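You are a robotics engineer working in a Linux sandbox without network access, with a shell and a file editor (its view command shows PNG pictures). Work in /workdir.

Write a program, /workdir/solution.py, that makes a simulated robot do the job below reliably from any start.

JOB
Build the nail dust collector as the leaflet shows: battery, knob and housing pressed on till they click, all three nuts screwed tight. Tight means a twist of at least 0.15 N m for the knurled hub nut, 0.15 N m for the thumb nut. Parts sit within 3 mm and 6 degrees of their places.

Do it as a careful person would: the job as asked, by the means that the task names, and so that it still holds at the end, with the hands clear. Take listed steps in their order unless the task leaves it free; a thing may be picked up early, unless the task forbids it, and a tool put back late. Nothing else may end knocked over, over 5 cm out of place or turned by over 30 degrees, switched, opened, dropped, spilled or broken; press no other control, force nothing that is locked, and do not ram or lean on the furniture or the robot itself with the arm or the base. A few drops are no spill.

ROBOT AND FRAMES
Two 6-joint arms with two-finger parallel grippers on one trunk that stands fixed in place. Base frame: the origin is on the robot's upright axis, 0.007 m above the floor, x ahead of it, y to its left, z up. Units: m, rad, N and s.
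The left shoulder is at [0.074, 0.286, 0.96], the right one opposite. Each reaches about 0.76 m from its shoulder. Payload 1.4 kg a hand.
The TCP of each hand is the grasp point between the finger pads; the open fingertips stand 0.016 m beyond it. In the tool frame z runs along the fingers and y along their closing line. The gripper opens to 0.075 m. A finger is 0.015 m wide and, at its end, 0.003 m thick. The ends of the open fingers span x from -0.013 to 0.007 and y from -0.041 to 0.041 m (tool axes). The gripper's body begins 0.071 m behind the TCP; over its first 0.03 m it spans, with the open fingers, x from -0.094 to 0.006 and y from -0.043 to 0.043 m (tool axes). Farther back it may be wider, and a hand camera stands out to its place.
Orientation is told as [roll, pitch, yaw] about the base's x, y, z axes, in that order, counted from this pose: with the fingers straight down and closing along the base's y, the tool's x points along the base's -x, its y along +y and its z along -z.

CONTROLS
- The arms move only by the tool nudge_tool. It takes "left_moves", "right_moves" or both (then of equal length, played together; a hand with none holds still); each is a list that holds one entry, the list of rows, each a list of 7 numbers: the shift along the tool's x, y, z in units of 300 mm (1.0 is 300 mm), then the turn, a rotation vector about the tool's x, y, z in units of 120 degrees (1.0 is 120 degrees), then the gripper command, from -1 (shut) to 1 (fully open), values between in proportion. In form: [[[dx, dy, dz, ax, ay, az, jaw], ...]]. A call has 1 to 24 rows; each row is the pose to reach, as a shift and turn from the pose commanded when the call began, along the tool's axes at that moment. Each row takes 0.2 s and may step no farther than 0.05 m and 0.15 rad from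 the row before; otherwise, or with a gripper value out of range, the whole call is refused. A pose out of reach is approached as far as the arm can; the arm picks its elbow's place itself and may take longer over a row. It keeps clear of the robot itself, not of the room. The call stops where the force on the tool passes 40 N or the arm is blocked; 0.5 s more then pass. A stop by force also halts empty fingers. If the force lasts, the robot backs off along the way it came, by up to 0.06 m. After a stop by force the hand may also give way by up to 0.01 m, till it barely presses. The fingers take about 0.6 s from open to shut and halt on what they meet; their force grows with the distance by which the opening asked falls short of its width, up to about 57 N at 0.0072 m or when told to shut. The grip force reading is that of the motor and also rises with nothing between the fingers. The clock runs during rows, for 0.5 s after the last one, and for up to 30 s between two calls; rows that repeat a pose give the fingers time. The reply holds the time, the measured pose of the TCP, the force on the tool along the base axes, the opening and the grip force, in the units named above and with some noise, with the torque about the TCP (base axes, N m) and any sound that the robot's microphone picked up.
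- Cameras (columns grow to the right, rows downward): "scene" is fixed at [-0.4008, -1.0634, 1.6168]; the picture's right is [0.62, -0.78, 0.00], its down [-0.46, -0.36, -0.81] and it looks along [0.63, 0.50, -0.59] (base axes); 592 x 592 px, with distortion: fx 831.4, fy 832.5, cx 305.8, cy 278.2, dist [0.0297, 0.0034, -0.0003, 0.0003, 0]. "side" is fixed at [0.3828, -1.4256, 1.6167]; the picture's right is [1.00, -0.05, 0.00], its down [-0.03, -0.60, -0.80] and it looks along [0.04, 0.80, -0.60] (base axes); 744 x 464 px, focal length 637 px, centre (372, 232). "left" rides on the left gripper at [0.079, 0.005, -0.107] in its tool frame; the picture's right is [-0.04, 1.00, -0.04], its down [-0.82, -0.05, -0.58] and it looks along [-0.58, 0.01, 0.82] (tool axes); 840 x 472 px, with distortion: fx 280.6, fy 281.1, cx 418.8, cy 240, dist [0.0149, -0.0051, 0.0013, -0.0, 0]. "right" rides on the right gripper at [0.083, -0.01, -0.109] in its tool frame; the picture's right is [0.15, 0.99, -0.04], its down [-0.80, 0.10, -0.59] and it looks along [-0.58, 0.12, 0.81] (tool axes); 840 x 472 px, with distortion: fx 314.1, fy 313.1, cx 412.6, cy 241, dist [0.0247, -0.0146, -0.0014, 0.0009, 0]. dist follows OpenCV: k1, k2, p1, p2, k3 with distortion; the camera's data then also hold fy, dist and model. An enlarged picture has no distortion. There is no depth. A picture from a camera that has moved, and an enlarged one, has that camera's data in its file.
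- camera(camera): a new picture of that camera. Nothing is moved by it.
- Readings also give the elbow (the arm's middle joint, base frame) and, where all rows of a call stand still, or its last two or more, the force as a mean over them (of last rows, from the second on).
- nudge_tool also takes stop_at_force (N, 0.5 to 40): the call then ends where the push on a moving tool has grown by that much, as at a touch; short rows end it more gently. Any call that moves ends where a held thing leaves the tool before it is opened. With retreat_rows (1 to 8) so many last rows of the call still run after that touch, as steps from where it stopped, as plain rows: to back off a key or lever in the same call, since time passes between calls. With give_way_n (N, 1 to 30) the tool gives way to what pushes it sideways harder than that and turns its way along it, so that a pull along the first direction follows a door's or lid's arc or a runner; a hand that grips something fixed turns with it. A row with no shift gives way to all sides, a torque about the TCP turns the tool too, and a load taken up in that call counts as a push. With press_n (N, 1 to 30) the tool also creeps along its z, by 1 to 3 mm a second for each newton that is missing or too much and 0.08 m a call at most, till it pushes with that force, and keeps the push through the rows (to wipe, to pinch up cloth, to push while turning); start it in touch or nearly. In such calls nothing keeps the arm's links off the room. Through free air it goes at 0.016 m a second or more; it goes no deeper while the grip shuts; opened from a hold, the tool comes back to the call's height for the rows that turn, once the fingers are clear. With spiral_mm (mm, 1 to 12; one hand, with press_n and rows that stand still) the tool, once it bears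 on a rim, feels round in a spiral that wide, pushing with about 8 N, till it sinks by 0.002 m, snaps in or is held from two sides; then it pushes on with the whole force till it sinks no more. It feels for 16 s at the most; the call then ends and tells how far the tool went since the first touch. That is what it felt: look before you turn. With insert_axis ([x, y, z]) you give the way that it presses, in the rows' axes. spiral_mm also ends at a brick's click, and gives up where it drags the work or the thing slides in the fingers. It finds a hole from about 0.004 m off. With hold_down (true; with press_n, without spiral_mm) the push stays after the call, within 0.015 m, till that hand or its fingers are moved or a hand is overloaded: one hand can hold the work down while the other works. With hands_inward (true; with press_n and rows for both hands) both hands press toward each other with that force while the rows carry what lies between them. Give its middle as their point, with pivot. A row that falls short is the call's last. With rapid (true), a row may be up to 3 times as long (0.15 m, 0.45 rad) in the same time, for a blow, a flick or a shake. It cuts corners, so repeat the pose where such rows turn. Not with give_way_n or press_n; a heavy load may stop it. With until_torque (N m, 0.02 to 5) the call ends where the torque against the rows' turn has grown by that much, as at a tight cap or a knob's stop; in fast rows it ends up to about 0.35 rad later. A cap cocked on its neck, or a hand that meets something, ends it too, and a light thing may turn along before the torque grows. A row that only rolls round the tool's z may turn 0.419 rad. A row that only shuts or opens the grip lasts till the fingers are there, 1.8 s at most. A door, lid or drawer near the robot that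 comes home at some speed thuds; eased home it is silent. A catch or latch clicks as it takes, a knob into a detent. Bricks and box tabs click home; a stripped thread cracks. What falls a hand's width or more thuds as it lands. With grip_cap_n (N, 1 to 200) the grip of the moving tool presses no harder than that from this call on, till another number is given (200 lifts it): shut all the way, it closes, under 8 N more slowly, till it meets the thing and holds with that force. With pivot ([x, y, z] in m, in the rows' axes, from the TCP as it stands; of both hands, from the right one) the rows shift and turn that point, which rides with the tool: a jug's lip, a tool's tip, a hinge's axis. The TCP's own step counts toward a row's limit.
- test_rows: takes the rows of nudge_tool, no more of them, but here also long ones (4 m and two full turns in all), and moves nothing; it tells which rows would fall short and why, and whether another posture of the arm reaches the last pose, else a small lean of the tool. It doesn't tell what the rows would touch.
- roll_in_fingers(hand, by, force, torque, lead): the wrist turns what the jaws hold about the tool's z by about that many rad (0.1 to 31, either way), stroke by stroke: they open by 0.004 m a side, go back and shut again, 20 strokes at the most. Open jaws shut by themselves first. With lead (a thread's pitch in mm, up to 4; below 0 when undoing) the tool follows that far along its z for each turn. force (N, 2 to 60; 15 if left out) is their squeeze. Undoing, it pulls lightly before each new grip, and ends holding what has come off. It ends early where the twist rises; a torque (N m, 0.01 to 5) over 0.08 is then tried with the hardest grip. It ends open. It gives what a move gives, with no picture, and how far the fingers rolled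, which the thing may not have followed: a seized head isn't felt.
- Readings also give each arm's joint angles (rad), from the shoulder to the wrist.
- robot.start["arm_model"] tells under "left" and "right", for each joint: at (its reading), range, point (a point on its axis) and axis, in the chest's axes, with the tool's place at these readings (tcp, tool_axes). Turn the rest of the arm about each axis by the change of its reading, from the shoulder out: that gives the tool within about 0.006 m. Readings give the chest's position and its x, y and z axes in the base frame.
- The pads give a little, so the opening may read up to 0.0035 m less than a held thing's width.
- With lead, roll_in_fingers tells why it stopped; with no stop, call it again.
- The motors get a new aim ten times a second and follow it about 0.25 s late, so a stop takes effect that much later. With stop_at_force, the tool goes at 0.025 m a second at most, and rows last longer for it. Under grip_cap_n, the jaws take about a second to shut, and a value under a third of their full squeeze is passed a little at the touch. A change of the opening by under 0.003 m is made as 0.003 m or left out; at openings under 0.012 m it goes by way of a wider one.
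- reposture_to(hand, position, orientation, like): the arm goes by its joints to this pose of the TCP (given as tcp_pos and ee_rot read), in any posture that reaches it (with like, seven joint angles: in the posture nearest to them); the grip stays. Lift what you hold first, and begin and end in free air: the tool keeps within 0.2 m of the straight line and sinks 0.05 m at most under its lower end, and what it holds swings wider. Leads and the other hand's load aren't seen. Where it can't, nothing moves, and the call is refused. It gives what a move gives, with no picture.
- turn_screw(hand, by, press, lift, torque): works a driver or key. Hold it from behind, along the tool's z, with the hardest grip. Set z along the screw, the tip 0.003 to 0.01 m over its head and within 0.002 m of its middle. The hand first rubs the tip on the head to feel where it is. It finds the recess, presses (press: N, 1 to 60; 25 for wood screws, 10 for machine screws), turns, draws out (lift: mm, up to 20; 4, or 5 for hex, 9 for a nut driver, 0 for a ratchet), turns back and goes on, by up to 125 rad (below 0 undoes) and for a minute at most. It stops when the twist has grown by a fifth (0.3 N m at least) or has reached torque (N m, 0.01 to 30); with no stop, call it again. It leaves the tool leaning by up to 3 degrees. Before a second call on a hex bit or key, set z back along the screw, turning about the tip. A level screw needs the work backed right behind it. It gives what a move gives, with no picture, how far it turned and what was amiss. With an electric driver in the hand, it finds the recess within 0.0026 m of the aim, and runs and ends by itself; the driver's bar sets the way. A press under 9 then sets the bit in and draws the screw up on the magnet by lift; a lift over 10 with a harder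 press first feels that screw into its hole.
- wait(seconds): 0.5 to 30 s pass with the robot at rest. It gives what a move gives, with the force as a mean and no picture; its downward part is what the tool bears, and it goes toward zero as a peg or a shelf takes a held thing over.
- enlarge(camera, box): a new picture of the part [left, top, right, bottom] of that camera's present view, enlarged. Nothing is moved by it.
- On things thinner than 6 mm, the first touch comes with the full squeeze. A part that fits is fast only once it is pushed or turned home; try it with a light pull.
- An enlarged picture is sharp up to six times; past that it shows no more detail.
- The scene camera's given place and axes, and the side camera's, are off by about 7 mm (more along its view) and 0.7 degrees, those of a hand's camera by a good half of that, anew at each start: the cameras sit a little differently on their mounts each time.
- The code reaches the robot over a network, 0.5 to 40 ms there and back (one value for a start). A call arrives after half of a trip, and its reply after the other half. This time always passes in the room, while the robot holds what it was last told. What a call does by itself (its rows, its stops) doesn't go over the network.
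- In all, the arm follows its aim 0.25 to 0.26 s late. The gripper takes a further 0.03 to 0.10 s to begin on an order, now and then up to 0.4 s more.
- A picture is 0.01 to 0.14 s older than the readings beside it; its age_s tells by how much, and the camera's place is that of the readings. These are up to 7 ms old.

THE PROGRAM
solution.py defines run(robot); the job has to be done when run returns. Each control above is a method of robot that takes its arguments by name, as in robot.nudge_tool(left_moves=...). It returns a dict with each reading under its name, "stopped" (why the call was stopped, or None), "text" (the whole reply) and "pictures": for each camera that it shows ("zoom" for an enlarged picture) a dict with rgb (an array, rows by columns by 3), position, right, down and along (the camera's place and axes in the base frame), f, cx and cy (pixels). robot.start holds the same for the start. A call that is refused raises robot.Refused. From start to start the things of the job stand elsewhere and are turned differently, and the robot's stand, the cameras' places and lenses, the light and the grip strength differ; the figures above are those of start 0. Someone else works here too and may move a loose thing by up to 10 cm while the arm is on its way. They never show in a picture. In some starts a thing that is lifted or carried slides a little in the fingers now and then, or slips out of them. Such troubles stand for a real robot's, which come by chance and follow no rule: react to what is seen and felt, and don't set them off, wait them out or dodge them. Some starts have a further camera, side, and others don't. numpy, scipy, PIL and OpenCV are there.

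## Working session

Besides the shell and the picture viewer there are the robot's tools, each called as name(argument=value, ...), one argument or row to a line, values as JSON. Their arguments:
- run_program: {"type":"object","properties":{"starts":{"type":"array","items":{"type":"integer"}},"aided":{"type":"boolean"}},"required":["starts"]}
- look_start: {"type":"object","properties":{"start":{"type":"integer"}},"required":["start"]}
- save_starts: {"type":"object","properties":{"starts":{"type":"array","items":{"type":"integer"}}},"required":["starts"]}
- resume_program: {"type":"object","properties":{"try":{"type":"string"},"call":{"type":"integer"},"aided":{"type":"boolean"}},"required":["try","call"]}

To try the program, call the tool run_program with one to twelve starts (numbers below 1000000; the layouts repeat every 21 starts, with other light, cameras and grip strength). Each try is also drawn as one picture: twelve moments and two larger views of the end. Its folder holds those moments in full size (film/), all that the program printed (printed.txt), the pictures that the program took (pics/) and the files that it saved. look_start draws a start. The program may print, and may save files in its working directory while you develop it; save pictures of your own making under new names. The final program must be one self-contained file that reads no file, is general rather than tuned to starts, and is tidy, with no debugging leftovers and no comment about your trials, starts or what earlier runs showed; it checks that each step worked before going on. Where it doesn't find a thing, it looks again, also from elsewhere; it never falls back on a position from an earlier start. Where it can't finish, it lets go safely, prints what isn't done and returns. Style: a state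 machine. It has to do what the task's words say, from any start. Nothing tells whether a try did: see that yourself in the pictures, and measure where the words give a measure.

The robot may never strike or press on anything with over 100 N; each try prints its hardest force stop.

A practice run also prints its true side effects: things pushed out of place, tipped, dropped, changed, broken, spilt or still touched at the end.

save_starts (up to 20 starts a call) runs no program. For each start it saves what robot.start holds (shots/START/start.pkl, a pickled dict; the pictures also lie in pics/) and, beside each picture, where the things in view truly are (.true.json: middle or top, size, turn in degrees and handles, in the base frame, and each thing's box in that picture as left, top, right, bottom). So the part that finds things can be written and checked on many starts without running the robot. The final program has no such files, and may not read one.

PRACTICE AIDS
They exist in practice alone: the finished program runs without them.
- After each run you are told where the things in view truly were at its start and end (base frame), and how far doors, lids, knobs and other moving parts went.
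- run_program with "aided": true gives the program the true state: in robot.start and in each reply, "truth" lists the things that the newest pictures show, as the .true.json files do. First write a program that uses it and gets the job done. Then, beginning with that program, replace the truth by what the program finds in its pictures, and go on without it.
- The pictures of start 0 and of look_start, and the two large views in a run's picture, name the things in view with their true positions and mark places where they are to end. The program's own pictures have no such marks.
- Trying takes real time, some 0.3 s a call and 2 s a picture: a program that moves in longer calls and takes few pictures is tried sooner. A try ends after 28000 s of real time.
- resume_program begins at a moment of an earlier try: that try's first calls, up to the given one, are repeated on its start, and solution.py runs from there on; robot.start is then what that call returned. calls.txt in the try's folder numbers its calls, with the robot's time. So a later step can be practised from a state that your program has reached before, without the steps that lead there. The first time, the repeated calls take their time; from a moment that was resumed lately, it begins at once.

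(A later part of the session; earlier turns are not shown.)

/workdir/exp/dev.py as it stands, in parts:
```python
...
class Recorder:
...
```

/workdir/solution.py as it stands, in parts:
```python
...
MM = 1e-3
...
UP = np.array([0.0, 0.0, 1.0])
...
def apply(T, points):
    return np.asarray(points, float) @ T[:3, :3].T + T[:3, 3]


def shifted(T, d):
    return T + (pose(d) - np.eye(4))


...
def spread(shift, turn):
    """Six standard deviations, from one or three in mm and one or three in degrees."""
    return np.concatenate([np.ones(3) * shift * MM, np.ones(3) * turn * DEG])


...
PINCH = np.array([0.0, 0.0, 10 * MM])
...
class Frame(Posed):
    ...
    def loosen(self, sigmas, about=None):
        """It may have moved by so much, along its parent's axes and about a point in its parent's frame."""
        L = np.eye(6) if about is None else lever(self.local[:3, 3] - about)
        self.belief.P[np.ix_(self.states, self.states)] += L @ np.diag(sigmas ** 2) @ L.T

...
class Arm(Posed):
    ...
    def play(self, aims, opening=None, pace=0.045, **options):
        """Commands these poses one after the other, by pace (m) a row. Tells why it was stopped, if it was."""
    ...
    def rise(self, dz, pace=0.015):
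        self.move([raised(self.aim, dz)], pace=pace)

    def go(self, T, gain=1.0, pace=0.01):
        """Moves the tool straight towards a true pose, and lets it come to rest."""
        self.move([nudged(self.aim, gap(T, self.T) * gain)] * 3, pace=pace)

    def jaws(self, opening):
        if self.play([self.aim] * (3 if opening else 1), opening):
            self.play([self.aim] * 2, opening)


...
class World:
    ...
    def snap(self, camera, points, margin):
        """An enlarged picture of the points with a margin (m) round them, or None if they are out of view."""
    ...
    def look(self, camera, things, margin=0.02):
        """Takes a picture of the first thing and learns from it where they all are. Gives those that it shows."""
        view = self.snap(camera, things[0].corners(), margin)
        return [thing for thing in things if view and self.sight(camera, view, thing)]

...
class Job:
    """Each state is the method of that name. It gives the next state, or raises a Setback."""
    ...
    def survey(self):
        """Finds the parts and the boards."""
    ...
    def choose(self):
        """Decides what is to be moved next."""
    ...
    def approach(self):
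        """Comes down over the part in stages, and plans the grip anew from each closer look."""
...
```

View /tmp/m.png

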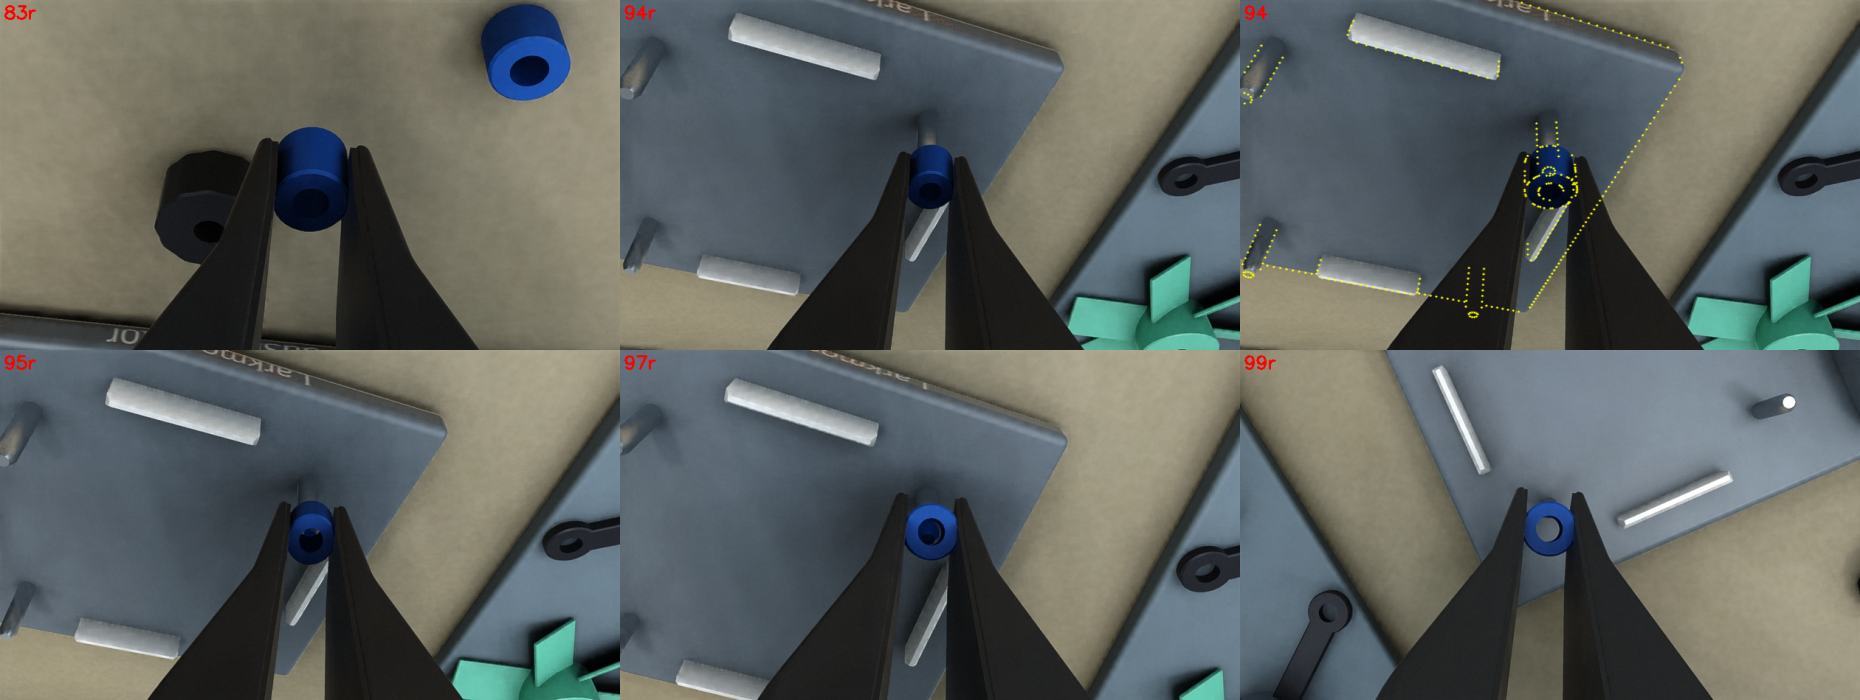

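```bash
cd /workdir && grep -n "cap" exp/p1.py exp/p2.py | cut -c1-220; sed -n 50,85p exp/p3.py | cut -c1-240; ./lg 016_130 128 171 'fit|STATE|NO'
```

```text
exp/p1.py:31:        for cap in ([1, 2, 3, 5, 8, 2] if not CAPS else [CAPS[-1]]):
exp/p1.py:32:            arm.jaws(0, grip_cap_n=cap); say('cap', cap, arm.width, REC.last[arm.side + '_grip_force']); arm.jaws(0); say('cap', cap, arm.width)
exp/p1.py:34:    else: arm.jaws(0, grip_cap_n=200)
exp/p2.py:116:    say('cap heading', heading(thing.T[:3, 2]) / DEG, 'radial', heading(d) / DEG, truth_of(thing))
        w.look(arm.camera, refs + [thing], focus(w, arm, thing), .04)
        X = shifted(seat.nearest(thing.T, above), np.array(off)); e = gap(X, thing.T); say('servo', e * 1e3, arm.force)
        if norm(e[:2]) < tol and abs(e[2]) < .002 and norm(e[3:]) * thing.shape.extent < 2 * tol: return
        arm.play([nudged(arm.aim, gap(X @ inv(thing.local), arm.T) * (1 if norm(e[:3]) > .003 else .7))] * 3)
def rel(w, arm, thing, seat, refs, tag):
    thing.loosen(spread(1, 1), PINCH if arm.load else None); refs[0].loosen(spread((1, 1, 0), (0, 0, 1)))
    w.look(arm.camera, refs + [thing], focus(w, arm, thing), .04)
    a, b = truth_of(thing), truth_of(refs[0]); m = seat.misfit(thing)
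    if not a or not b: return say(tag, 'misfit', np.array(m) * 1e3, a)
    say(tag, 'misfit', np.array(m) * 1e3, 'true rel', rot_z(-b['yaw'] * DEG) @ (np.array(a['centre']) - b['centre']) / w.belief.scale * 1e3, round((a['foot_top_z'][0] - b['foot_top_z'][0]) * 1e3 / w.belief.scale, 1), a['yaw'], a['tilt'], 'c
def two_finger(w, pl, arm, thing, seat, refs):
    c = []
    for X in turned(thing.T, 4):
        for yaw in (45, 225):
            for tilt in (0, .2, .4, -.2, -.4):
                R = hand_axes(yaw * DEG, tilt); m = 60 * MM * w.belief.scale - .0385 / math.sqrt(2)
                H = X @ pose(np.array([m, m, .072 * w.belief.scale]) - R @ (.002, 0, .0162), R); c.append((pl.strain(arm, H, .02), H))
    H = min(c, key=lambda x: x[0])[1]; G = inv(thing.T) @ H
    arm.follow(pl.path(arm, raised(H, .02), .075), .075)
    for dz in (.006, .004):
        w.look(arm.camera, refs + [thing]); arm.go(raised(thing.T @ G, dz))
    for k in range(14):
        r = arm.rise(-.003, .001); rel(w, arm, thing, seat, refs, 'two')
        if r.get('heard') or arm.force[2] > 31 or r['stopped']: break
    arm.rise(.003 * k + .01); rel(w, arm, thing, seat, refs, 'after two')
    return r.get('heard')
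def pry(w, arm, thing, seat, refs):
    inward = unit((thing.middle - arm.T[:3, 3]) * (1, 1, 0)); n = arm.T[:3, 1] * np.sign(arm.T[:3, 1] @ inward); axis = np.cross(UP, n); start = arm.aim; c = thing.T[:3, 3]
    slope, rate = {33: (.25, 1.5), 54: (.8, 0), 75: (.55, 0), 40: (.25, 1.5), 61: (.55, 0)}[START]
    c = c - arm.T[:3, 3] + arm.reading[:3, 3]; grip = apply(arm.reading, (0, 0, 0))
    for k in range(16):
        F = unit(UP - slope * n) * min(32, 6 + 3 * k); want = np.r_[F, np.cross(c - arm.reading[:3, 3], F)]
        T, p, ax = forward(arm.base, arm.q); J = np.vstack([np.cross(ax, T[:3, 3] - p).T, ax.T])
        dq = -J.T @ (want - np.r_[arm.force, tq(arm)]) / np.array([400, 400, 400, 30, 20, 20]) * .8
        d = J @ dq; d = d / max(1, norm(d[:3]) / .008); d[3:] += axis * rate * DEG
        r = arm.step(d, .002); w.snap(arm.camera, focus(w, arm, thing), 0); t = truth_of(thing); ch = truth_of(refs[0])
128 p75  STATE carry battery battery right cost 0.0 seat r 0.36 tilt 7 w 31 
129 p75  STATE insert battery 
130 p76  fit [3. 0.5 31.1 -55.7 -23.8 -29.4] lag [0.3 -2.6 0.1] F [1.1 -0.2 -0.3] 
132 p77  fit [-1.5 -2. 16.9 8.7 19.3 10.] lag [0.2 -1.2 -0.7] F [0.8 -0.1 -0.7] 
134 p78  fit [-1.8 -2. 14.5 11.3 22.4 1.8] lag [0.7 -0.8 0.6] F [2.1 0.2 -2.2] 
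136 p79  fit [-0.9 -1.2 14.6 8. 19.2 5.] lag [0.2 -0.8 1.7] F [1. 0. -1.6] 
138 p80  fit [-0.3 -0.7 16.9 3.6 4.9 -5.2] lag [0.1 -0.4 0.7] F [-1.9 -0.2 -0.5] 
140 p81  fit [-1.1 -1.2 16.2 -0.4 7.6 -5.2] lag [0. -0.2 0.6] F [2.4 -0.6 -0.8] 
142 p82  fit [-1.5 -0.9 15.9 -0.8 15.3 -7.3] lag [0.7 0.1 0.7] F [2.1 -0.2 -0.5] 
144 p83  fit [-1.5 -1.1 16.1 -0.8 14.4 0.7] lag [0.7 0.3 0.8] F [-0.1 0.2 -0.4] 
146 p84  fit [-0.1 0.3 15.8 -8.7 3.9 3.8] lag [0.2 -0.9 1.2] F [2.7 0.2 -1.4] 
148 p85  fit [-0.2 0.1 15.6 -8.6 5.4 6.3] lag [0.2 0.2 -0.8] F [3.2 0.1 4.7] 
150 p86  fit [-0.4 -0. 15.6 -7.1 6.6 4.4] lag [0.5 -0. -3.4] F [3.2 -0.2 7.8] 
152 p87  fit [-0.9 -0.4 17.4 -11.9 11.6 3.4] lag [-0.1 -0.1 0.] F [-1.4 -0.4 -0.8] 
154 p88  fit [-1. -0.5 16.7 -12.1 10.2 -3.8] lag [0.2 -0. -0.5] F [3.1 0.5 0.3] 
156 p89  fit [-1.9 -1.1 16.8 -6.4 9.6 -4.6] lag [1. 0.4 -0.7] F [2.1 0.8 2.7] 
158 p90  fit [-2.6 -1.4 17.1 -7.3 9. 0.4] lag [2.4 0.4 -1.4] F [1.8 -0.2 5.8] 
160 p91  fit [-3.2 -1.6 17.3 -6.9 19.9 1.5] lag [4.6 1.1 -2.8] F [0.8 -0.1 6.3] 
162 p92  fit [-3.6 -1.8 17.4 -2.8 20.5 1.] lag [7.5 2.2 -4.] F [1.9 -0.8 9.8] 
164 p93  fit [-3.9 -2. 17.9 -3.3 16.1 -2.5] lag [10.8 3.5 -5.6] F [-3.5 -2.4 8.5] 
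166 p94  fit [-4.1 -2.1 18.2 -7.2 15.4 0.7] lag [14.4 4.8 -7.5] F [-0.5 -3.3 16.1] 
168 p95  fit [-4.3 -2.1 18.3 -10.7 16.1 -0.] lag [17.9 6.5 -9.7] F [-5.5 -3.3 17.] 
170 p96  fit [-3.8 -1.9 17.6 -4.7 21.1 2.4] lag [20.9 8.1 -11.2] F [-4.6 -3.5 18.8] 
171 p96  STATE recover battery 
```

```bash
cd /workdir && export OMP_NUM_THREADS=1; ./lg 016_130 108 150 'sight|exam|STATE'; python tools/show.py 016_start130 3 620 72 74 75 76 85 85r
```

```text
118 p71  exam right battery ok 0.88 sh 0.66 [400.4 -417.7 757.4] err [21.1 9.7 -2.2] tilt 0/0 
118 p71  STATE choose battery scale 0.928 cpu 23 real 171 
118 p71  STATE approach battery battery right cost 0.3 seat r 0.36 tilt 7 w 32 
120 p72  exam right battery ok 0.83 sh 0.68 [400.2 -419.4 760.8] err [21.3 8.6 -2.1] tilt 0/0 
122 p73  sight r battery ok 0.84 sh 0.69 su 0 [0.8 -0.4 -0.2 2.1 4.2 -1.5] err [20.9 8.7 -2.] tilt 0/0 
122 p73  STATE grasp battery 
124 p74  sight r battery ok 0.86 sh 0.69 su 1 [-0.5 -0.8 0.4 1.3 2.6 3.6] err [20.9 8.1 -2.3] tilt 0/0 
128 p75  sight r battery ok 0.64 sh 0.60 su 2 [-1.4 -0.2 0.4 10.6 -15.5 15.3] err [22.2 7.5 -1.6] tilt 1/0 
128 p75  STATE carry battery battery right cost 0.0 seat r 0.36 tilt 7 w 31 
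129 p75  STATE insert battery 
130 p76  sight r battery ok 0.58 sh 0.60 su 14 [-0.3 -2.3 0.3 61.2 -4. 19.7] err [17.4 9. -1.2] tilt 4/1 
130 p76  sight r chassis ok 0.78 sh 0.40 su 3 [2.4 -0.9 -0.7 1.4 5.4 3.4] err [15.9 10. -0.7] tilt 0/0 
132 p77  sight r battery ok 0.62 sh 0.62 su 53 [2. 0.5 -1.2 -22.8 17.4 3.8] err [16.3 8.2 -1.7] tilt 1/3 
132 p77  sight r chassis ok 0.79 sh 0.40 su 1 [0.6 -0.7 -0.4 0.8 1.3 3.4] err [15.7 9.8 -0.9] tilt 0/0 
134 p78  sight r battery ok 0.77 sh 0.62 su 8 [-0.1 0.4 -0. -9.2 3.2 -0.7] err [16.4 11. -1.3] tilt 1/3 
134 p78  sight r chassis ok 0.77 sh 0.39 su 2 [-0.3 1.2 -0.2 -1.1 -0.3 -2.5] err [15.9 9.9 -1.] tilt 0/0 
136 p79  sight r battery ok 0.74 sh 0.62 su 18 [0.6 -0.1 -0.3 -1.9 11.1 -0.3] err [16.1 10.9 -1.5] tilt 1/3 
136 p79  sight r chassis ok 0.76 sh 0.40 su 1 [0.2 1.1 -0.1 -0.8 0.7 -1.3] err [15.9 10.1 -1.] tilt 0/0 
138 p80  sight r battery ok 0.64 sh 0.62 su 3 [0.1 -0. -0.1 -0.7 2.9 3.] err [16.5 10. -1.4] tilt 0/2 
138 p80  sight r chassis ok 0.77 sh 0.39 su 0 [0.1 0.4 0.1 0. 0.9 -0.] err [16. 10.2 -1.] tilt 0/0 
140 p81  sight r battery ok 0.61 sh 0.63 su 23 [0.8 -0.2 -0.4 -1.8 5.5 0.5] err [16.2 10.1 -0.9] tilt 1/2 
140 p81  sight r chassis ok 0.77 sh 0.39 su 1 [-0.3 0.7 -0. -0.6 -0.4 -1.2] err [16.1 10.4 -1.] tilt 0/0 
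142 p82  sight r battery ok 0.60 sh 0.63 su 25 [0.6 -0.2 -0.4 -0.3 8.9 2.7] err [15.7 10. -1.2] tilt 1/2 
142 p82  sight r chassis ok 0.76 sh 0.39 su 0 [0.3 0.2 0. 0.2 1. -0.6] err [16.1 10.4 -0.9] tilt 0/0 
144 p83  sight r battery ok 0.67 sh 0.63 su 37 [0.7 -0.3 -0.5 -0.7 6.2 -1.6] err [14.9 9.2 -1.] tilt 1/2 
144 p83  sight r chassis ok 0.77 sh 0.39 su 0 [-0.1 0.4 0.1 -0.3 0.2 -0.3] err [16.1 10.6 -0.9] tilt 0/0 
146 p84  sight r battery ok 0.53 sh 0.63 su 14 [0.1 -0.2 -0.3 4.1 5.4 -2.1] err [15.2 10.3 -0.2] tilt 1/2 
146 p84  sight r chassis ok 0.74 sh 0.41 su 0 [-0.2 0.7 0. -0.6 -0. -0.5] err [16.2 10.8 -0.9] tilt 0/0 
148 p85  sight r battery ok 0.55 sh 0.63 su 10 [0.2 -0.2 -0.3 2.7 4.6 -1.3] err [15. 8.5 -0.9] tilt 1/3 
148 p85  sight r chassis ok 0.75 sh 0.41 su 1 [0.4 -0.9 0.3 1.2 1.7 1.7] err [16.3 10.7 -0.9] tilt 0/0 
150 p86  sight r battery ok 0.55 sh 0.64 su 9 [0.2 -0.2 -0.3 2.7 4.3 0.5] err [14.9 9.2 -0.7] tilt 1/3 
150 p86  sight r chassis ok 0.75 sh 0.41 su 1 [0.3 0.1 0.2 -0.1 1.1 -0.3] err [16.4 10.7 -0.9] tilt 0/0 
```

View /tmp/m.png

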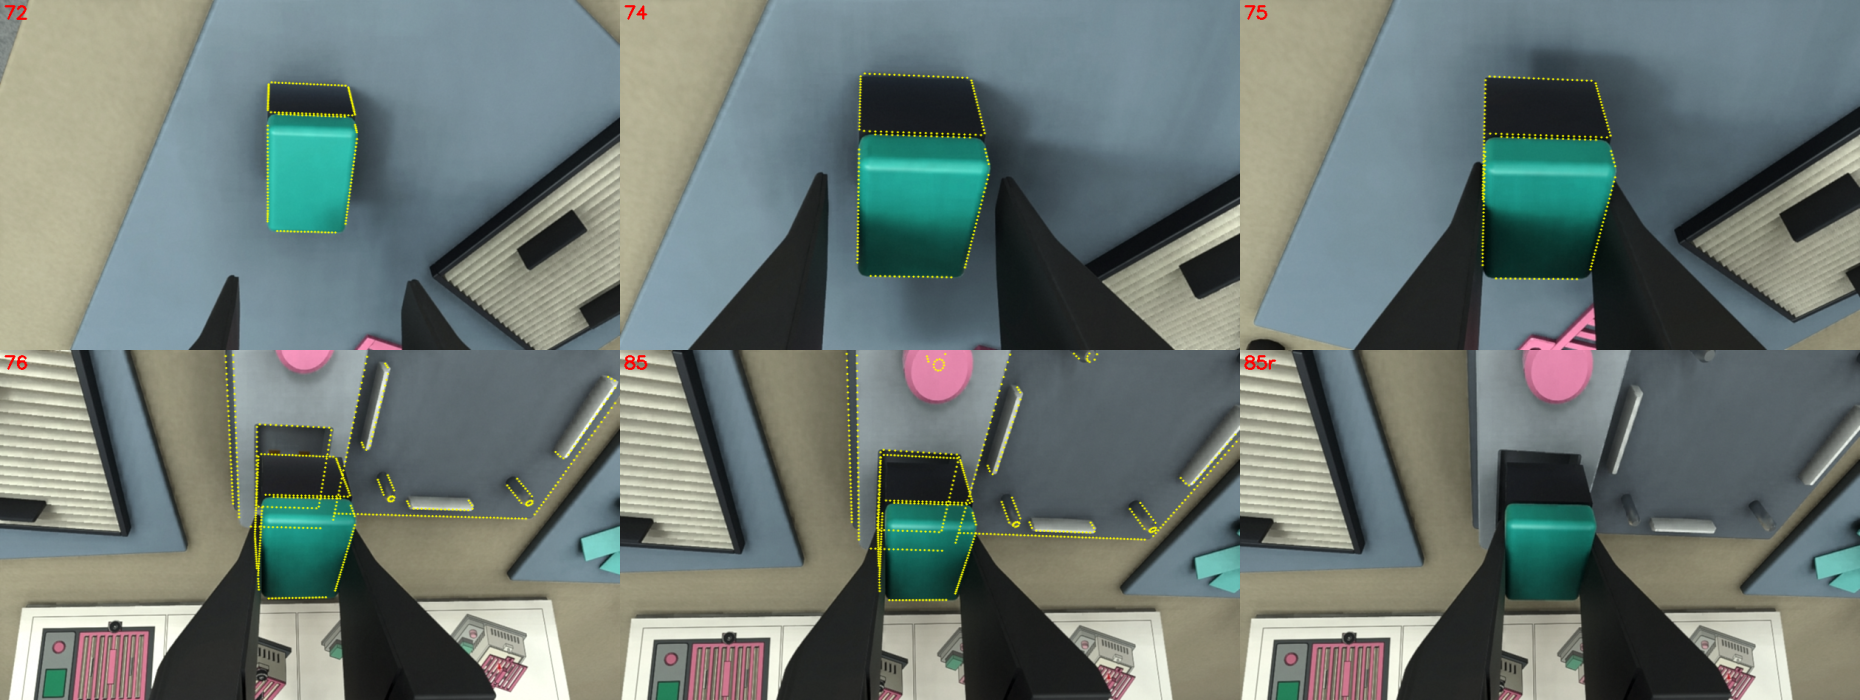

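```bash
cd /workdir && cp solution.py /workdir/exp/sol016.py && cat > exp/g1.py <<'E'
def run(robot):
    global JOB
    JOB = J = Job(Recorder(robot)); w = J.world
    J.survey(); J.berthed = True
    for s in J.seats[:2]: s.done = True
    J.choose(); J.approach(); m = J.move; arm = m.arm; thing = m.thing; planned = thing.middle
    modes = [('pos', 1.2), ('pos', 2), ('pos', 3), ('pos', 5), ('cap', 3), ('cap', 8), ('cap', 15), ('cap', 200)]
    for mode, v in modes:
        for dz in (3, 0):
            thing.loosen(spread((2, 2, 0), 0)); w.look(arm.camera, [thing]); arm.go(shifted(m.hand, thing.middle - planned + UP * dz * MM))
        out = []
        def rec(): out.append('%.1f/%.0f' % (arm.width * 1e3, REC.last[arm.side + '_grip_force']))
        if mode == 'pos': arm.jaws(m.width - v * MM)
        else: arm.play([arm.aim] * 3, 0.0, grip_cap_n=v)
        rec(); arm.rise(0.01); rec(); arm.play([arm.aim] * 18); rec(); arm.play([arm.aim] * 18); rec()
        w.snap(arm.camera, apply(arm.T, PINCH)[None], 0.02); arm.rise(-0.01); arm.jaws(0.025); rec()
        print(mode, v, '%.1f' % (m.width * 1e3), *out, 'p', REC.pics)
    arm.rise(0.04)
E
./b exp/dev.py exp/g1.py
```

```text
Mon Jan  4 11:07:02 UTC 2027
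```

run_program(
  starts=[128,139],
  aided=true,
)

```text
start 128: the program ran to its end; ended at 158 s after 136 calls; force stops 0; side effects: none; picture: runs/017_start128/film.png
truly, at the start (base frame, m): collector chassis middle [0.498, -0.21, 0.764], turned -99.0 degrees; fan damper middle [0.379, -0.095, 0.749], turned 70.0 degrees; fan damper middle [0.344, -0.218, 0.749], turned 175.0 degrees; fan damper middle [0.356, 0.141, 0.749], turned 153.0 degrees; fan damper middle [0.346, -0.034, 0.756], turned 99.0 degrees; fan motor middle [0.42, 0.026, 0.774], turned -180.0 degrees; impeller middle [0.584, -0.043, 0.76], turned 90.0 degrees; pleated filter middle [0.484, -0.396, 0.764], turned 74.0 degrees; top grille middle [0.469, -0.62, 0.76], turned -144.0 degrees; battery pack middle [0.238, -0.509, 0.764], turned 169.0 degrees; speed knob middle [0.312, -0.255, 0.751], turned 59.0 degrees; knurled hub nut middle [0.291, -0.417, 0.757], turned -159.0 degrees; fan housing middle [0.588, 0.146, 0.794], turned -100.0 degrees; thumb nut middle [0.385, -0.235, 0.749], turned 51.0 degrees; thumb nut middle [0.312, -0.655, 0.749], turned -85.0 degrees; fan board middle [0.52, 0.069, 0.747], turned -101.0 degrees
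truly, at the end (base frame, m): collector chassis middle [0.498, -0.21, 0.764], turned -99.0 degrees; fan damper middle [0.379, -0.095, 0.749], turned 70.0 degrees; fan damper middle [0.346, -0.215, 0.749], turned -172.0 degrees; fan damper middle [0.356, 0.141, 0.749], turned 153.0 degrees; fan damper middle [0.346, -0.034, 0.756], turned 99.0 degrees; fan motor middle [0.42, 0.026, 0.774], turned -180.0 degrees; impeller middle [0.584, -0.043, 0.76], turned 90.0 degrees; pleated filter middle [0.484, -0.396, 0.764], turned 74.0 degrees; top grille middle [0.469, -0.62, 0.76], turned -144.0 degrees; battery pack middle [0.238, -0.509, 0.764], turned 169.0 degrees; speed knob middle [0.312, -0.255, 0.751], turned 59.0 degrees; knurled hub nut middle [0.291, -0.417, 0.757], turned -159.0 degrees; fan housing middle [0.588, 0.146, 0.794], turned -100.0 degrees; thumb nut middle [0.385, -0.235, 0.749], turned 51.0 degrees; thumb nut middle [0.312, -0.655, 0.749], turned -85.0 degrees; filter board middle [0.418, -0.472, 0.747], turned -101.0 degrees
pos 1.2 13.3 12.5/0 12.5/0 12.5/0 12.5/0 24.4/0 p 42
pos 2 13.3 10.9/0 11.4/2 11.4/3 11.4/2 25.4/0 p 45
pos 3 13.3 11.1/3 11.1/3 11.1/3 11.1/4 25.1/0 p 48
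pos 5 13.3 9.9/9 9.9/10 9.9/9 9.9/9 24.9/0 p 51
cap 3 13.3 10.7/5 10.7/6 10.7/5 10.7/5 24.8/0 p 54
cap 8 13.3 9.8/10 9.8/9 9.8/10 9.8/10 24.8/0 p 57
cap 15 13.3 9.0/16 9.0/15 9.0/16 9.0/15 25.0/0 p 60
cap 200 13.3 6.7/53 6.7/53 6.7/53 6.7/53 24.8/0 p 63

start 139: the program ran to its end; ended at 161 s after 134 calls; force stops 0; side effects: none; picture: runs/017_start139/film.png
truly, at the start (base frame, m): collector chassis middle [0.508, -0.253, 0.755], turned -107.0 degrees; fan damper middle [0.368, 0.06, 0.738], turned 116.0 degrees; fan damper middle [0.342, -0.009, 0.738], turned -50.0 degrees; fan damper middle [0.35, -0.184, 0.738], turned 46.0 degrees; fan damper middle [0.35, -0.224, 0.738], turned 171.0 degrees; fan motor middle [0.491, -0.029, 0.765], turned -114.0 degrees; impeller middle [0.605, -0.054, 0.75], turned 140.0 degrees; pleated filter middle [0.465, -0.452, 0.754], turned 92.0 degrees; top grille middle [0.517, -0.614, 0.75], turned 58.0 degrees; battery pack middle [0.37, -0.449, 0.758], turned -41.0 degrees; speed knob middle [0.293, -0.494, 0.749], turned -56.0 degrees; knurled hub nut middle [0.259, -0.508, 0.739], turned -141.0 degrees; fan housing middle [0.6, 0.081, 0.787], turned 77.0 degrees; thumb nut middle [0.381, -0.251, 0.739], turned 160.0 degrees; thumb nut middle [0.313, -0.578, 0.748], turned 22.0 degrees; filter board middle [0.425, -0.535, 0.737], turned -89.0 degrees
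truly, at the end (base frame, m): collector chassis middle [0.508, -0.253, 0.755], turned -107.0 degrees; fan damper middle [0.368, 0.06, 0.738], turned 116.0 degrees; fan damper middle [0.342, -0.009, 0.738], turned -50.0 degrees; fan damper middle [0.35, -0.184, 0.738], turned 46.0 degrees; fan damper middle [0.351, -0.221, 0.738], turned -173.0 degrees; fan motor middle [0.491, -0.029, 0.765], turned -114.0 degrees; impeller middle [0.605, -0.054, 0.75], turned 140.0 degrees; pleated filter middle [0.465, -0.452, 0.754], turned 92.0 degrees; top grille middle [0.517, -0.614, 0.75], turned 58.0 degrees; battery pack middle [0.37, -0.449, 0.758], turned -41.0 degrees; speed knob middle [0.293, -0.494, 0.749], turned -56.0 degrees; knurled hub nut middle [0.259, -0.508, 0.739], turned -141.0 degrees; fan housing middle [0.6, 0.081, 0.787], turned 77.0 degrees; thumb nut middle [0.381, -0.251, 0.739], turned 160.0 degrees; thumb nut middle [0.313, -0.578, 0.748], turned 22.0 degrees; filter board middle [0.425, -0.535, 0.737], turned -89.0 degrees
pos 1.2 14.3 13.2/2 13.2/2 13.2/2 13.2/2 25.3/0 p 39
pos 2 14.3 12.7/3 12.7/3 12.7/3 12.7/3 24.8/0 p 42
pos 3 14.3 12.0/4 12.0/3 12.0/4 12.0/5 25.0/0 p 45
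pos 5 14.3 9.5/16 9.5/15 9.5/16 9.5/16 24.5/0 p 48
cap 3 14.3 8.3/26 8.3/27 8.3/26 8.3/27 25.3/0 p 51
cap 8 14.3 11.0/7 11.0/7 11.0/8 11.0/7 25.0/0 p 54
cap 15 14.3 10.3/11 10.3/10 10.3/10 10.3/10 25.3/0 p 57
cap 200 14.3 7.0/59 7.0/58 7.0/59 7.0/58 25.0/0 p 60
```

```bash
cd /workdir && export OMP_NUM_THREADS=1; python tools/show.py 017_start128 4 470 42r 45r 48r 51r 54r 57r 60r 63r 017_start139 39r 45r 54r 60r
```

```text
(no output)
```

View /tmp/m.png

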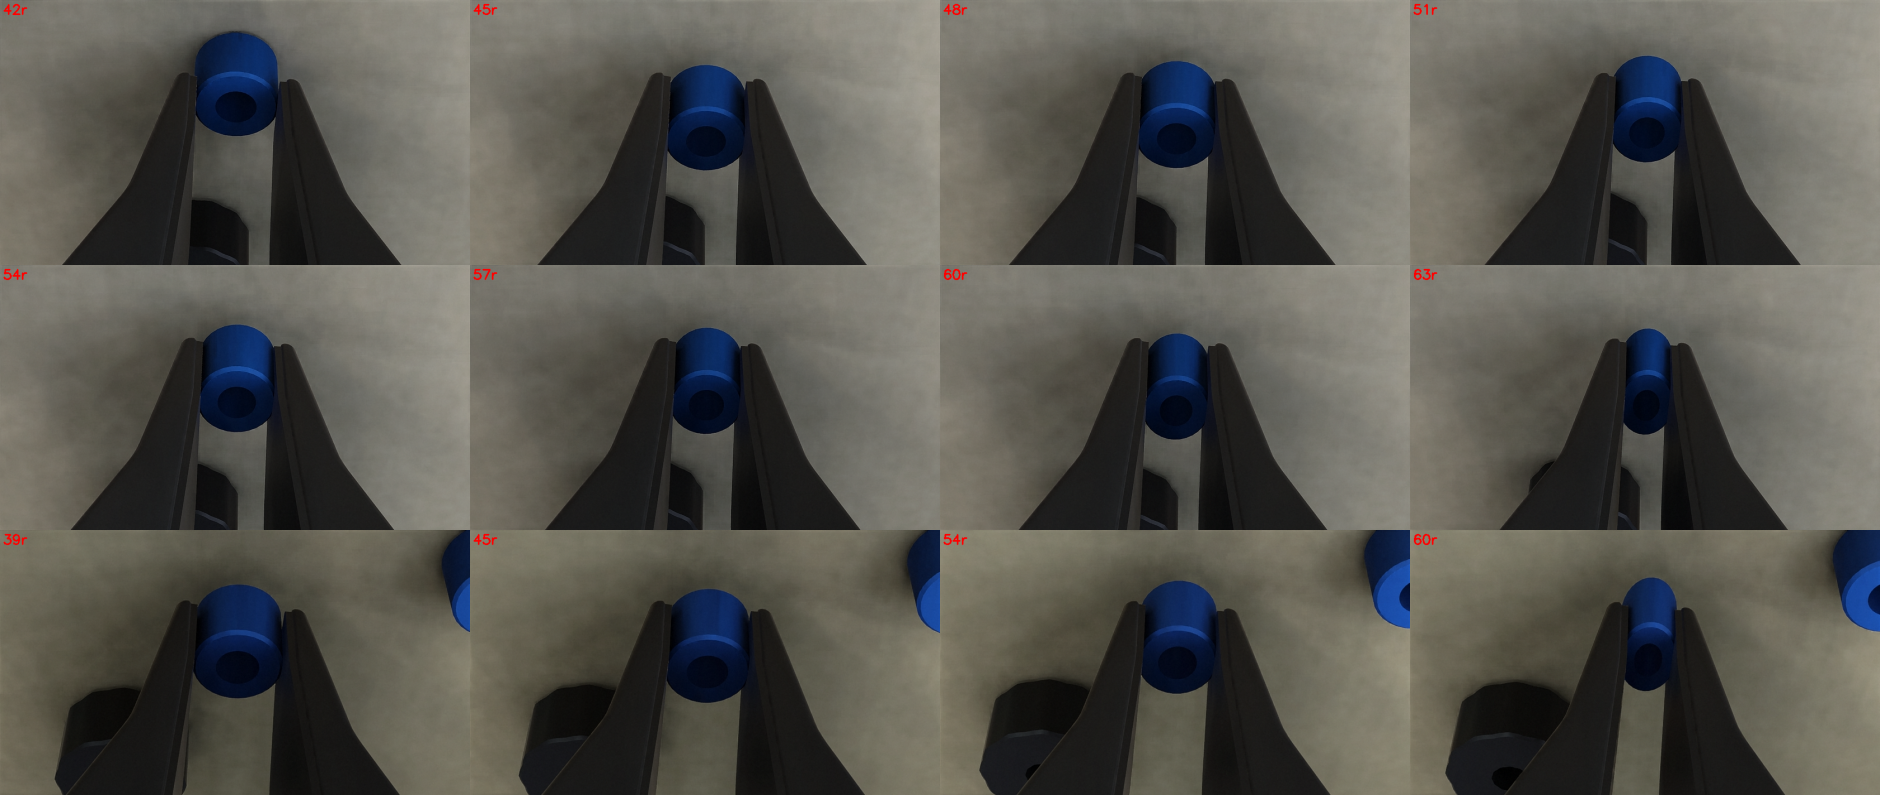

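```bash
cd /workdir && ./b exp/dev.py; ./lg 016_139 296 312 'mv|STATE|CALL|damper'| cut -c1-120; echo; ./lg 016_132 40 64 'exam|STATE|knob' | cut -c1-120; echo; grep -n "STATE\|SETBACK" runs/016_start128/my.txt | awk -F'[][]' '{split($2,a," "); if (a[1]>740) print a[1],a[2],a[3],$3}' | grep -v "choose\|grasp\|recover" | cut -c1-100 | sed 's/STATE//'
```

```text
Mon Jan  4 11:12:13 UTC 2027
296 p142  mv r 5 F [-2.3 -0.7 3.8] w 11.5 4.5 z 0.7734 
297 p143  sight r damper NO 0.35 sh 0.59 su 6 [0. 0. 0. 0. 0. 0.] err [0.4 5.9 -12.6] tilt 5/28 
298 p144  sight r damper ok 0.87 sh 0.65 su 6 [-2.9 1.3 2.6 -27.6 -236.1 -112.5] err [0.4 6.6 -15.2] tilt 18/28 
299 p144  mv r 18 F [6.1 0.9 10.8] w 11.5 4.3 z 0.7621 
299 p144  CALL nudge_tool | stopped in row 18 (right hand): the force on the tool passed its limit at 52 N (the readings
299 p144  STATE recover damper 
300 p144  mv r 0 F [6.5 1.5 11.7] w 11.5 4.6 z 0.7621 
301 p144  mv r 5 F [-3.7 0.0 -0.2] w 11.5 4.8 z 0.7844 
301 p144  STATE choose damper scale 1.022 cpu 36 real 507 
301 p144  STATE carry damper damper right cost 0.1 [339.6 -5.5] r 0.42 tilt 7 w 14 
302 p144  mv r 12 F [0.1 -0.4 0.4] w 14.3 0.0 z 0.7596 
302 p144  CALL nudge_tool | stopped in row 11 (right hand): the force on the tool passed its limit at 49 N (the readings
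302 p144  STATE recover damper 
303 p144  mv r 0 F [1.2 0.8 4.2] w 14.5 1.0 z 0.7596 
304 p144  mv r 4 F [4.4 4.0 -2.3] w 14.3 0.2 z 0.7843 
304 p144  STATE choose damper scale 1.022 cpu 37 real 515 
304 p144  STATE carry damper damper right cost 0.1 [339.6 -5.5] r 0.45 tilt 7 w 14 
305 p144  mv r 7 F [-0.9 -1.4 4.5] w 14.3 0.1 z 0.7517 
305 p144  CALL nudge_tool | stopped in row 6 (right hand): the force on the tool passed its limit at 47 N (the readings 
305 p144  STATE recover damper 
306 p144  mv r 0 F [3.7 1.5 4.2] w 14.3 0.0 z 0.7525 
307 p144  mv r 5 F [2.4 2.1 -0.7] w 14.3 0.1 z 0.7844 
307 p144  STATE choose damper scale 1.022 cpu 38 real 520 
307 p144  STATE carry damper damper right cost 0.1 [339.6 -5.5] r 0.45 tilt 7 w 14 
308 p144  mv r 7 F [1.8 0.3 10.5] w 14.3 0.1 z 0.7507 
308 p144  CALL nudge_tool | stopped in row 6 (right hand): the force on the tool passed its limit at 47 N (the readings 
308 p144  STATE recover damper 
309 p144  mv r 0 F [2.1 -0.4 10.7] w 14.3 0.1 z 0.7508 
310 p144  mv r 5 F [1.7 1.4 -1.1] w 14.3 0.1 z 0.7776 
310 p144  STATE choose damper scale 1.022 cpu 38 real 525 
310 p144  STATE carry damper damper right cost 0.1 [339.6 -5.5] r 0.44 tilt 7 w 14 
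311 p144  mv r 5 F [6.2 3.8 14.6] w 14.3 0.0 z 0.7503 
311 p144  CALL nudge_tool | stopped in row 5 (right hand): the force on the tool passed its limit at 46 N (the readings 
311 p144  STATE recover damper 
312 p144  mv r 0 F [3.1 1.8 14.0] w 14.3 0.0 z 0.7503 

40 p34  STATE choose knob scale 0.937 cpu 14 real 56 
40 p34  STATE approach knob knob right cost 0.4 seat r 0.38 tilt 7 w 21 
42 p35  exam right knob ok 0.77 sh 0.96 [401.8 -125.5 756.3] err [0.3 -4.2 -1.3] tilt 0/0 
44 p36  sight r knob NO 0.02 sh 0.94 su 0 [0. 0. 0. 0. 0. 0.] err [-53.7 -82.2 -1.3] tilt 0/0 
45 p37  exam right knob NO 0.06 sh 0.58 [401.3 -125.2 755.7] 
45 p37  SETBACK approach the knob is not where it was seen 
45 p37  STATE recover knob 
48 p37  STATE search knob 
53 p42  exam left knob ok 0.71 sh 0.87 [454.2 -43.6 757.2] err [-3.6 1.5 1.8] tilt 103/0 
53 p42  STATE choose knob scale 0.937 cpu 15 real 72 
53 p42  STATE approach knob knob left cost 10.6 [427.3 73.4] r 0.52 tilt 41 w 20 
56 p43  exam left knob ok 0.64 sh 0.89 [451.4 -41.5 758.8] err [-32.2 26. -6.1] tilt 2/0 
60 p44  sight r knob NO 0.02 sh 0.98 su 0 [0. 0. 0. 0. 0. 0.] err [-32.2 26. -6.1] tilt 2/0 
61 p45  exam right knob NO 0.14 sh 0.82 [422.8 -17. 750.9] 
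61 p45  SETBACK approach the knob is not where it was seen 
61 p45  STATE recover knob 
64 p45  STATE search knob 

743 p355 622s   release motor
747 p356 626s   approach impeller impeller right cost 2.2 seat r 0.58 tilt 28 w 30
757 p360 635s   carry impeller impeller right cost 2.5 seat r 0.57 tilt 28 w 27
758 p360 638s   insert impeller
791 p375 665s  SETBACK insert the impeller did not go into its seat
793 p375 668s   carry impeller impeller right cost 2.4 seat r 0.45 tilt 28 w 27
794 p375 669s   insert impeller
826 p391 694s   release impeller
830 p392 697s   approach hub nut hub nut right cost 0.1 seat r 0.25 tilt 6 w 21
840 p396 708s   carry hub nut hub nut right cost 0.8 seat r 0.25 tilt 6 w 19
841 p396 710s   insert hub nut
856 p404 721s   release hub nut
861 p405 725s   screw hub nut
952 p418 913s   approach housing housing left cost 3.9 
964 p422 930s   carry housing housing left cost 3.6 
965 p422 932s   set_down housing
976 p424 941s   approach housing housing right cost 0.2 seat r 0.52 tilt 7 w 8
987 p428 956s   carry housing housing right cost 0.0 seat r 0.51 tilt 7 w 7
988 p428 959s   insert housing
1037 p453 990s   release housing
1042 p454 994s   approach grille grille right cost 1.3 seat r 0.51 tilt 13 w 11
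1052 p458 1007s   carry grille grille right cost 0.1 seat r 0.52 tilt 8 w 56
1054 p458 1013s   insert grille
1069 p466 1023s   press grille
1081 p471 1032s   carry filter grille right cost 4.1 
1082 p471 1035s   set_down filter
1093 p473 1043s   approach filter filter right cost 0.1 seat r 0.43 tilt 7 w 3
1103 p477 1054s   carry filter filter right cost 0.0 seat r 0.43 tilt 7 w 2
1104 p477 1057s   insert filter
1113 p482 1063s   release filter
1117 p483 1066s   approach grille grille right cost 0.5 seat r 0.51 tilt 14 w 11
1127 p487 1077s   carry grille grille right cost 0.2 seat r 0.50 tilt 14 w 10
1128 p487 1081s   insert grille
1145 p496 1093s   release grille
1150 p498 1096s  SETBACK release the chassis is not where it was expected
1153 p498 1102s   search grille
1221 p553 1188s   search grille
1290 p609 1282s   search grille
1361 p667 1374s   search grille
1430 p723 1467s   search grille
1499 p779 1558s   search grille
```

```bash
cd /workdir && ./lg 016_128 715 828 ' fit|STATE|NO' | cut -c1-100 | sed 's/ lag.*F/ F/'; ./lg 016_128 861 952 'mv r (2[0-9]|1[0-9]) |CALL|fit|M\b.*w 1' | cut -c1-110 | tail -32
```

```text
715 p343  fit [0.1 0.2 0.7 -0.5 2.3 -0.] F [0.7 -0.8 0.4] 
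715 p343  STATE release damper 
719 p344  fit [0.2 0. -0.4 43.5 -29.2 -0.] F [1. -0.9 -1.3] 
719 p344  STATE choose motor scale 0.953 cpu 63 real 946 
719 p344  STATE approach motor motor right cost 0.2 seat r 0.48 tilt 7 w 32 
723 p346  STATE grasp motor 
731 p349  STATE carry motor motor right cost 0.2 seat r 0.48 tilt 7 w 32 
732 p349  STATE insert motor 
733 p350  fit [-1. -0.1 28.5 -4.8 7. 1.7] F [2. 0.8 -1.6] 
735 p351  fit [-0.8 0.2 16.1 0.1 -1.8 1.4] F [0.6 0.8 0.2] 
737 p352  fit [-0.1 0.5 12.4 0.6 -4.1 1.3] F [-0.3 -0.7 -0.5] 
739 p353  fit [0.1 0.5 9.8 0.6 -2.9 1.2] F [-0.8 0.4 0.] 
741 p354  fit [0.2 0.5 5.6 -0. 3.3 1.] F [-2.2 -0.7 0.2] 
743 p355  fit [0.3 0.5 -0.3 0.9 -1.8 1.] F [0.7 -0.9 0.] 
743 p355  STATE release motor 
747 p356  fit [0.3 0.7 -0.5 4.8 -2.8 1.2] F [-1.6 0.4 -0.4] 
747 p356  STATE choose impeller scale 0.952 cpu 65 real 982 
747 p356  STATE approach impeller impeller right cost 2.2 seat r 0.58 tilt 28 w 30 
751 p358  STATE grasp impeller 
757 p360  STATE carry impeller impeller right cost 2.5 seat r 0.57 tilt 28 w 27 
758 p360  STATE insert impeller 
759 p361  fit [0.1 -2.5 45.8 -3.8 2. 0.] F [1.7 0.5 -0.4] 
761 p362  fit [-0. -0.4 32. -1. -6.6 0.] F [0.9 -0.6 0.2] 
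763 p363  fit [-0.5 0.1 29.5 -1.6 -6.6 0.] F [1.2 0.3 0.3] 
765 p364  fit [0.4 0.9 26.8 -0.7 0.5 0.] F [0.1 -0.1 1.4] 
767 p365  fit [0.7 0.8 26.3 -0.9 0.1 0.] F [-2.5 -1.1 4.3] 
769 p366  fit [-0.1 0.4 21.4 -2.9 4. 0.] F [0.5 -0.6 0.] 
771 p367  fit [-0.1 0.6 17. -1.3 -2.3 0.] F [-0.8 0. 9.7] 
774 p368  fit [-0.6 0.6 17.7 -1.9 1.8 0.] F [1. 0.1 -1.9] 
776 p369  fit [-0.1 0.6 17.1 -2.4 -0.8 0.] F [-5.7 -1.3 10.8] 
779 p370  fit [-0.6 0.5 17.7 -4. 3.2 0.] F [0.2 -1.1 -0.4] 
781 p371  fit [-0. 0.6 17.1 -3.7 -1.3 -0.] F [-4.5 -2.6 15.3] 
784 p372  fit [-0.3 0.5 17.2 -3.3 0.9 -0.] F [-0.3 0.3 0.1] 
786 p373  fit [-0. 0.6 17.1 -2.7 -1.5 0.] F [-3.8 -2.2 15.5] 
789 p374  fit [-0.1 0.5 18. -4.2 2.9 -0.] F [-3.1 -0.6 1.1] 
791 p375  fit [0.1 0.5 17.1 -3.4 -0.3 -0.] F [-3.2 -0.8 15.] 
791 p375  STATE recover impeller 
793 p375  STATE choose impeller scale 0.952 cpu 72 real 1101 
793 p375  STATE carry impeller impeller right cost 2.4 seat r 0.45 tilt 28 w 27 
794 p375  STATE insert impeller 
795 p376  fit [-0.6 0.4 45. 1.6 0.1 -0.] F [1.7 -0.6 -1.] 
797 p377  fit [0.1 1. 31.2 1.5 -1.3 0.] F [-0.2 -0.3 -0.2] 
799 p378  fit [-0.1 0.8 30.7 1.3 -0.8 0.] F [0.3 0.2 0.6] 
801 p379  fit [-0. 0.8 30.7 0.8 -1. 0.] F [0.3 0.3 0.8] 
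803 p380  fit [-0.8 0.7 29.5 -0. 0.6 -0.] F [-0.4 0. -0.6] 
805 p381  fit [-0.9 0.1 29.5 0.4 1.7 -0.] F [-1.4 -0.7 -0.3] 
807 p382  fit [1.1 -0.3 30.4 1.5 -2.3 0.] F [-1.5 -0.3 0.7] 
809 p383  fit [-0.1 -0.5 29.3 0. 0.5 -0.] F [0.2 0.3 -0.3] 
811 p384  fit [0.6 -0.4 27.2 0.6 0.2 -0.] F [-0.9 0.1 -0.2] 
813 p385  fit [-0.4 -0.6 24.4 0. -0.7 0.] F [-0.3 0.2 0.9] 
815 p386  fit [0.5 -0.4 17. -0. -0. 0.] F [0.8 0.2 0.4] 
817 p387  fit [0.6 -0.3 17.1 0.7 -4.1 0.] F [-3.6 -0.1 15.2] 
820 p388  fit [0.2 -0.3 17.6 0.2 0.5 -0.] F [0.3 0. 1.2] 
822 p389  fit [-0.7 -0.3 10. -0. 2.4 -0.] F [0.1 -1.2 -0.6] 
824 p390  fit [-0.6 0.1 2.5 0. 1.9 -0.] F [0.4 0.8 0.4] 
826 p391  fit [0. 0.2 -0. -0.7 2.1 -0.] F [-1.3 -1.6 3.6] 
826 p391  STATE release impeller 
908 p412  mv r 18 F [5.4 1.0 6.7] M [-0.06 0.19 0.02] w 18.4 53.2 z 0.8216 
909 p412  mv r 11 F [3.0 0.3 5.1] M [-0.23 -0.14 0.05] w 18.4 53.1 z 0.8242 
911 p412  mv r 18 F [-2.7 -0.3 0.6] M [-0.01 -0.05 -0.01] w 34.4 0.1 z 0.8206 
912 p412  mv r 13 F [0.1 0.4 0.0] M [0.0 0.02 0.0] w 34.4 0.1 z 0.8226 
913 p413  fit [0.4 -0.4 2.7 -16.3 -9.7 -0.] lag [0.2 -0.4 0.3] F [0.1 0.4 0.] 
915 p413  mv r 1 F [1.8 0.7 0.2] M [0.01 0.06 0.02] w 18.5 52.7 z 0.8219 
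916 p413  mv r 18 F [3.7 0.7 2.5] M [-0.08 0.08 0.03] w 18.5 53.3 z 0.8203 
917 p413  mv r 11 F [4.4 1.3 1.8] M [-0.13 0.06 0.07] w 18.5 52.9 z 0.8232 
919 p413  mv r 18 F [4.0 0.5 0.0] M [-0.01 0.01 0.01] w 34.5 0.0 z 0.8214 
920 p413  mv r 13 F [2.0 0.8 0.3] M [0.01 0.04 0.01] w 34.5 0.2 z 0.8233 
921 p414  fit [0.5 -0.4 2.3 -18. -11.7 -0.] lag [0.8 -0.9 0.8] F [2. 0.8 0.3] 
923 p414  mv r 1 F [1.8 1.7 1.2] M [-0.05 0.16 0.0] w 18.8 53.5 z 0.823 
924 p414  mv r 18 F [4.7 1.0 4.9] M [-0.09 0.08 0.05] w 18.5 52.9 z 0.8212 
925 p414  mv r 11 F [2.9 0.1 5.0] M [-0.14 -0.01 0.05] w 18.4 52.8 z 0.8237 
927 p414  mv r 18 F [5.0 1.8 -0.5] M [0.01 0.05 -0.01] w 34.4 0.0 z 0.8215 
928 p414  mv r 13 F [2.0 0.2 -0.5] M [0.02 -0.02 0.02] w 34.4 0.0 z 0.8222 
929 p415  fit [0.4 -0.5 1.8 -20.4 -12.4 -0.] lag [0.8 -1.1 0.9] F [2. 0.2 -0.5] 
931 p416  fit [0.4 -0.5 1.6 -22.6 -13.2 -0.] lag [1.4 -1. -0.9] F [-0.6 -1.4 -0.2] 
933 p416  mv r 1 F [-2.1 -0.9 -0.1] M [-0.04 -0.02 -0.05] w 18.5 52.8 z 0.8206 
934 p416  mv r 18 F [-0.8 0.1 3.8] M [-0.25 -0.07 0.03] w 18.5 53.2 z 0.8189 
935 p416  mv r 11 F [1.5 0.3 3.7] M [-0.01 0.01 0.06] w 18.4 53.2 z 0.8216 
937 p416  mv r 18 F [-0.8 -0.2 -1.0] M [0.03 0.01 -0.02] w 34.4 0.1 z 0.8185 
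938 p416  mv r 13 F [2.8 0.3 0.2] M [-0.01 -0.01 -0.02] w 34.4 0.0 z 0.8205 
939 p417  fit [0.4 -0.5 1.1 -23.7 -14.3 -0.1] lag [0.7 -0.9 0.7] F [2.8 0.3 0.2] 
941 p417  mv r 1 F [0.9 1.0 0.9] M [0.07 -0.07 0.01] w 18.5 53.1 z 0.8203 
942 p417  mv r 18 F [-2.1 0.3 0.3] M [-0.02 0.05 -0.02] w 18.5 53.2 z 0.8191 
942 p417  CALL nudge_tool | stopped in row 18 (right hand): the torque grew by the amount asked; the commanded
944 p417  mv r 18 F [3.0 0.8 -1.1] M [0.03 0.0 -0.03] w 34.5 0.2 z 0.8232 
946 p418  fit [0.3 -0.6 0.7 -25.2 -14.5 -0.1] lag [1.8 0.6 0.] F [3.3 0.5 0.5] 
948 p418  mv r 1 F [-1.4 -0.5 1.2] M [-0.01 -0.01 0.01] w 18.4 52.8 z 0.8199 
949 p418  mv r 18 F [1.4 1.4 2.1] M [0.02 -0.06 -0.11] w 18.4 52.5 z 0.8196 
949 p418  CALL nudge_tool | stopped in row 3 (right hand): the torque grew by the amount asked; the commanded 
```

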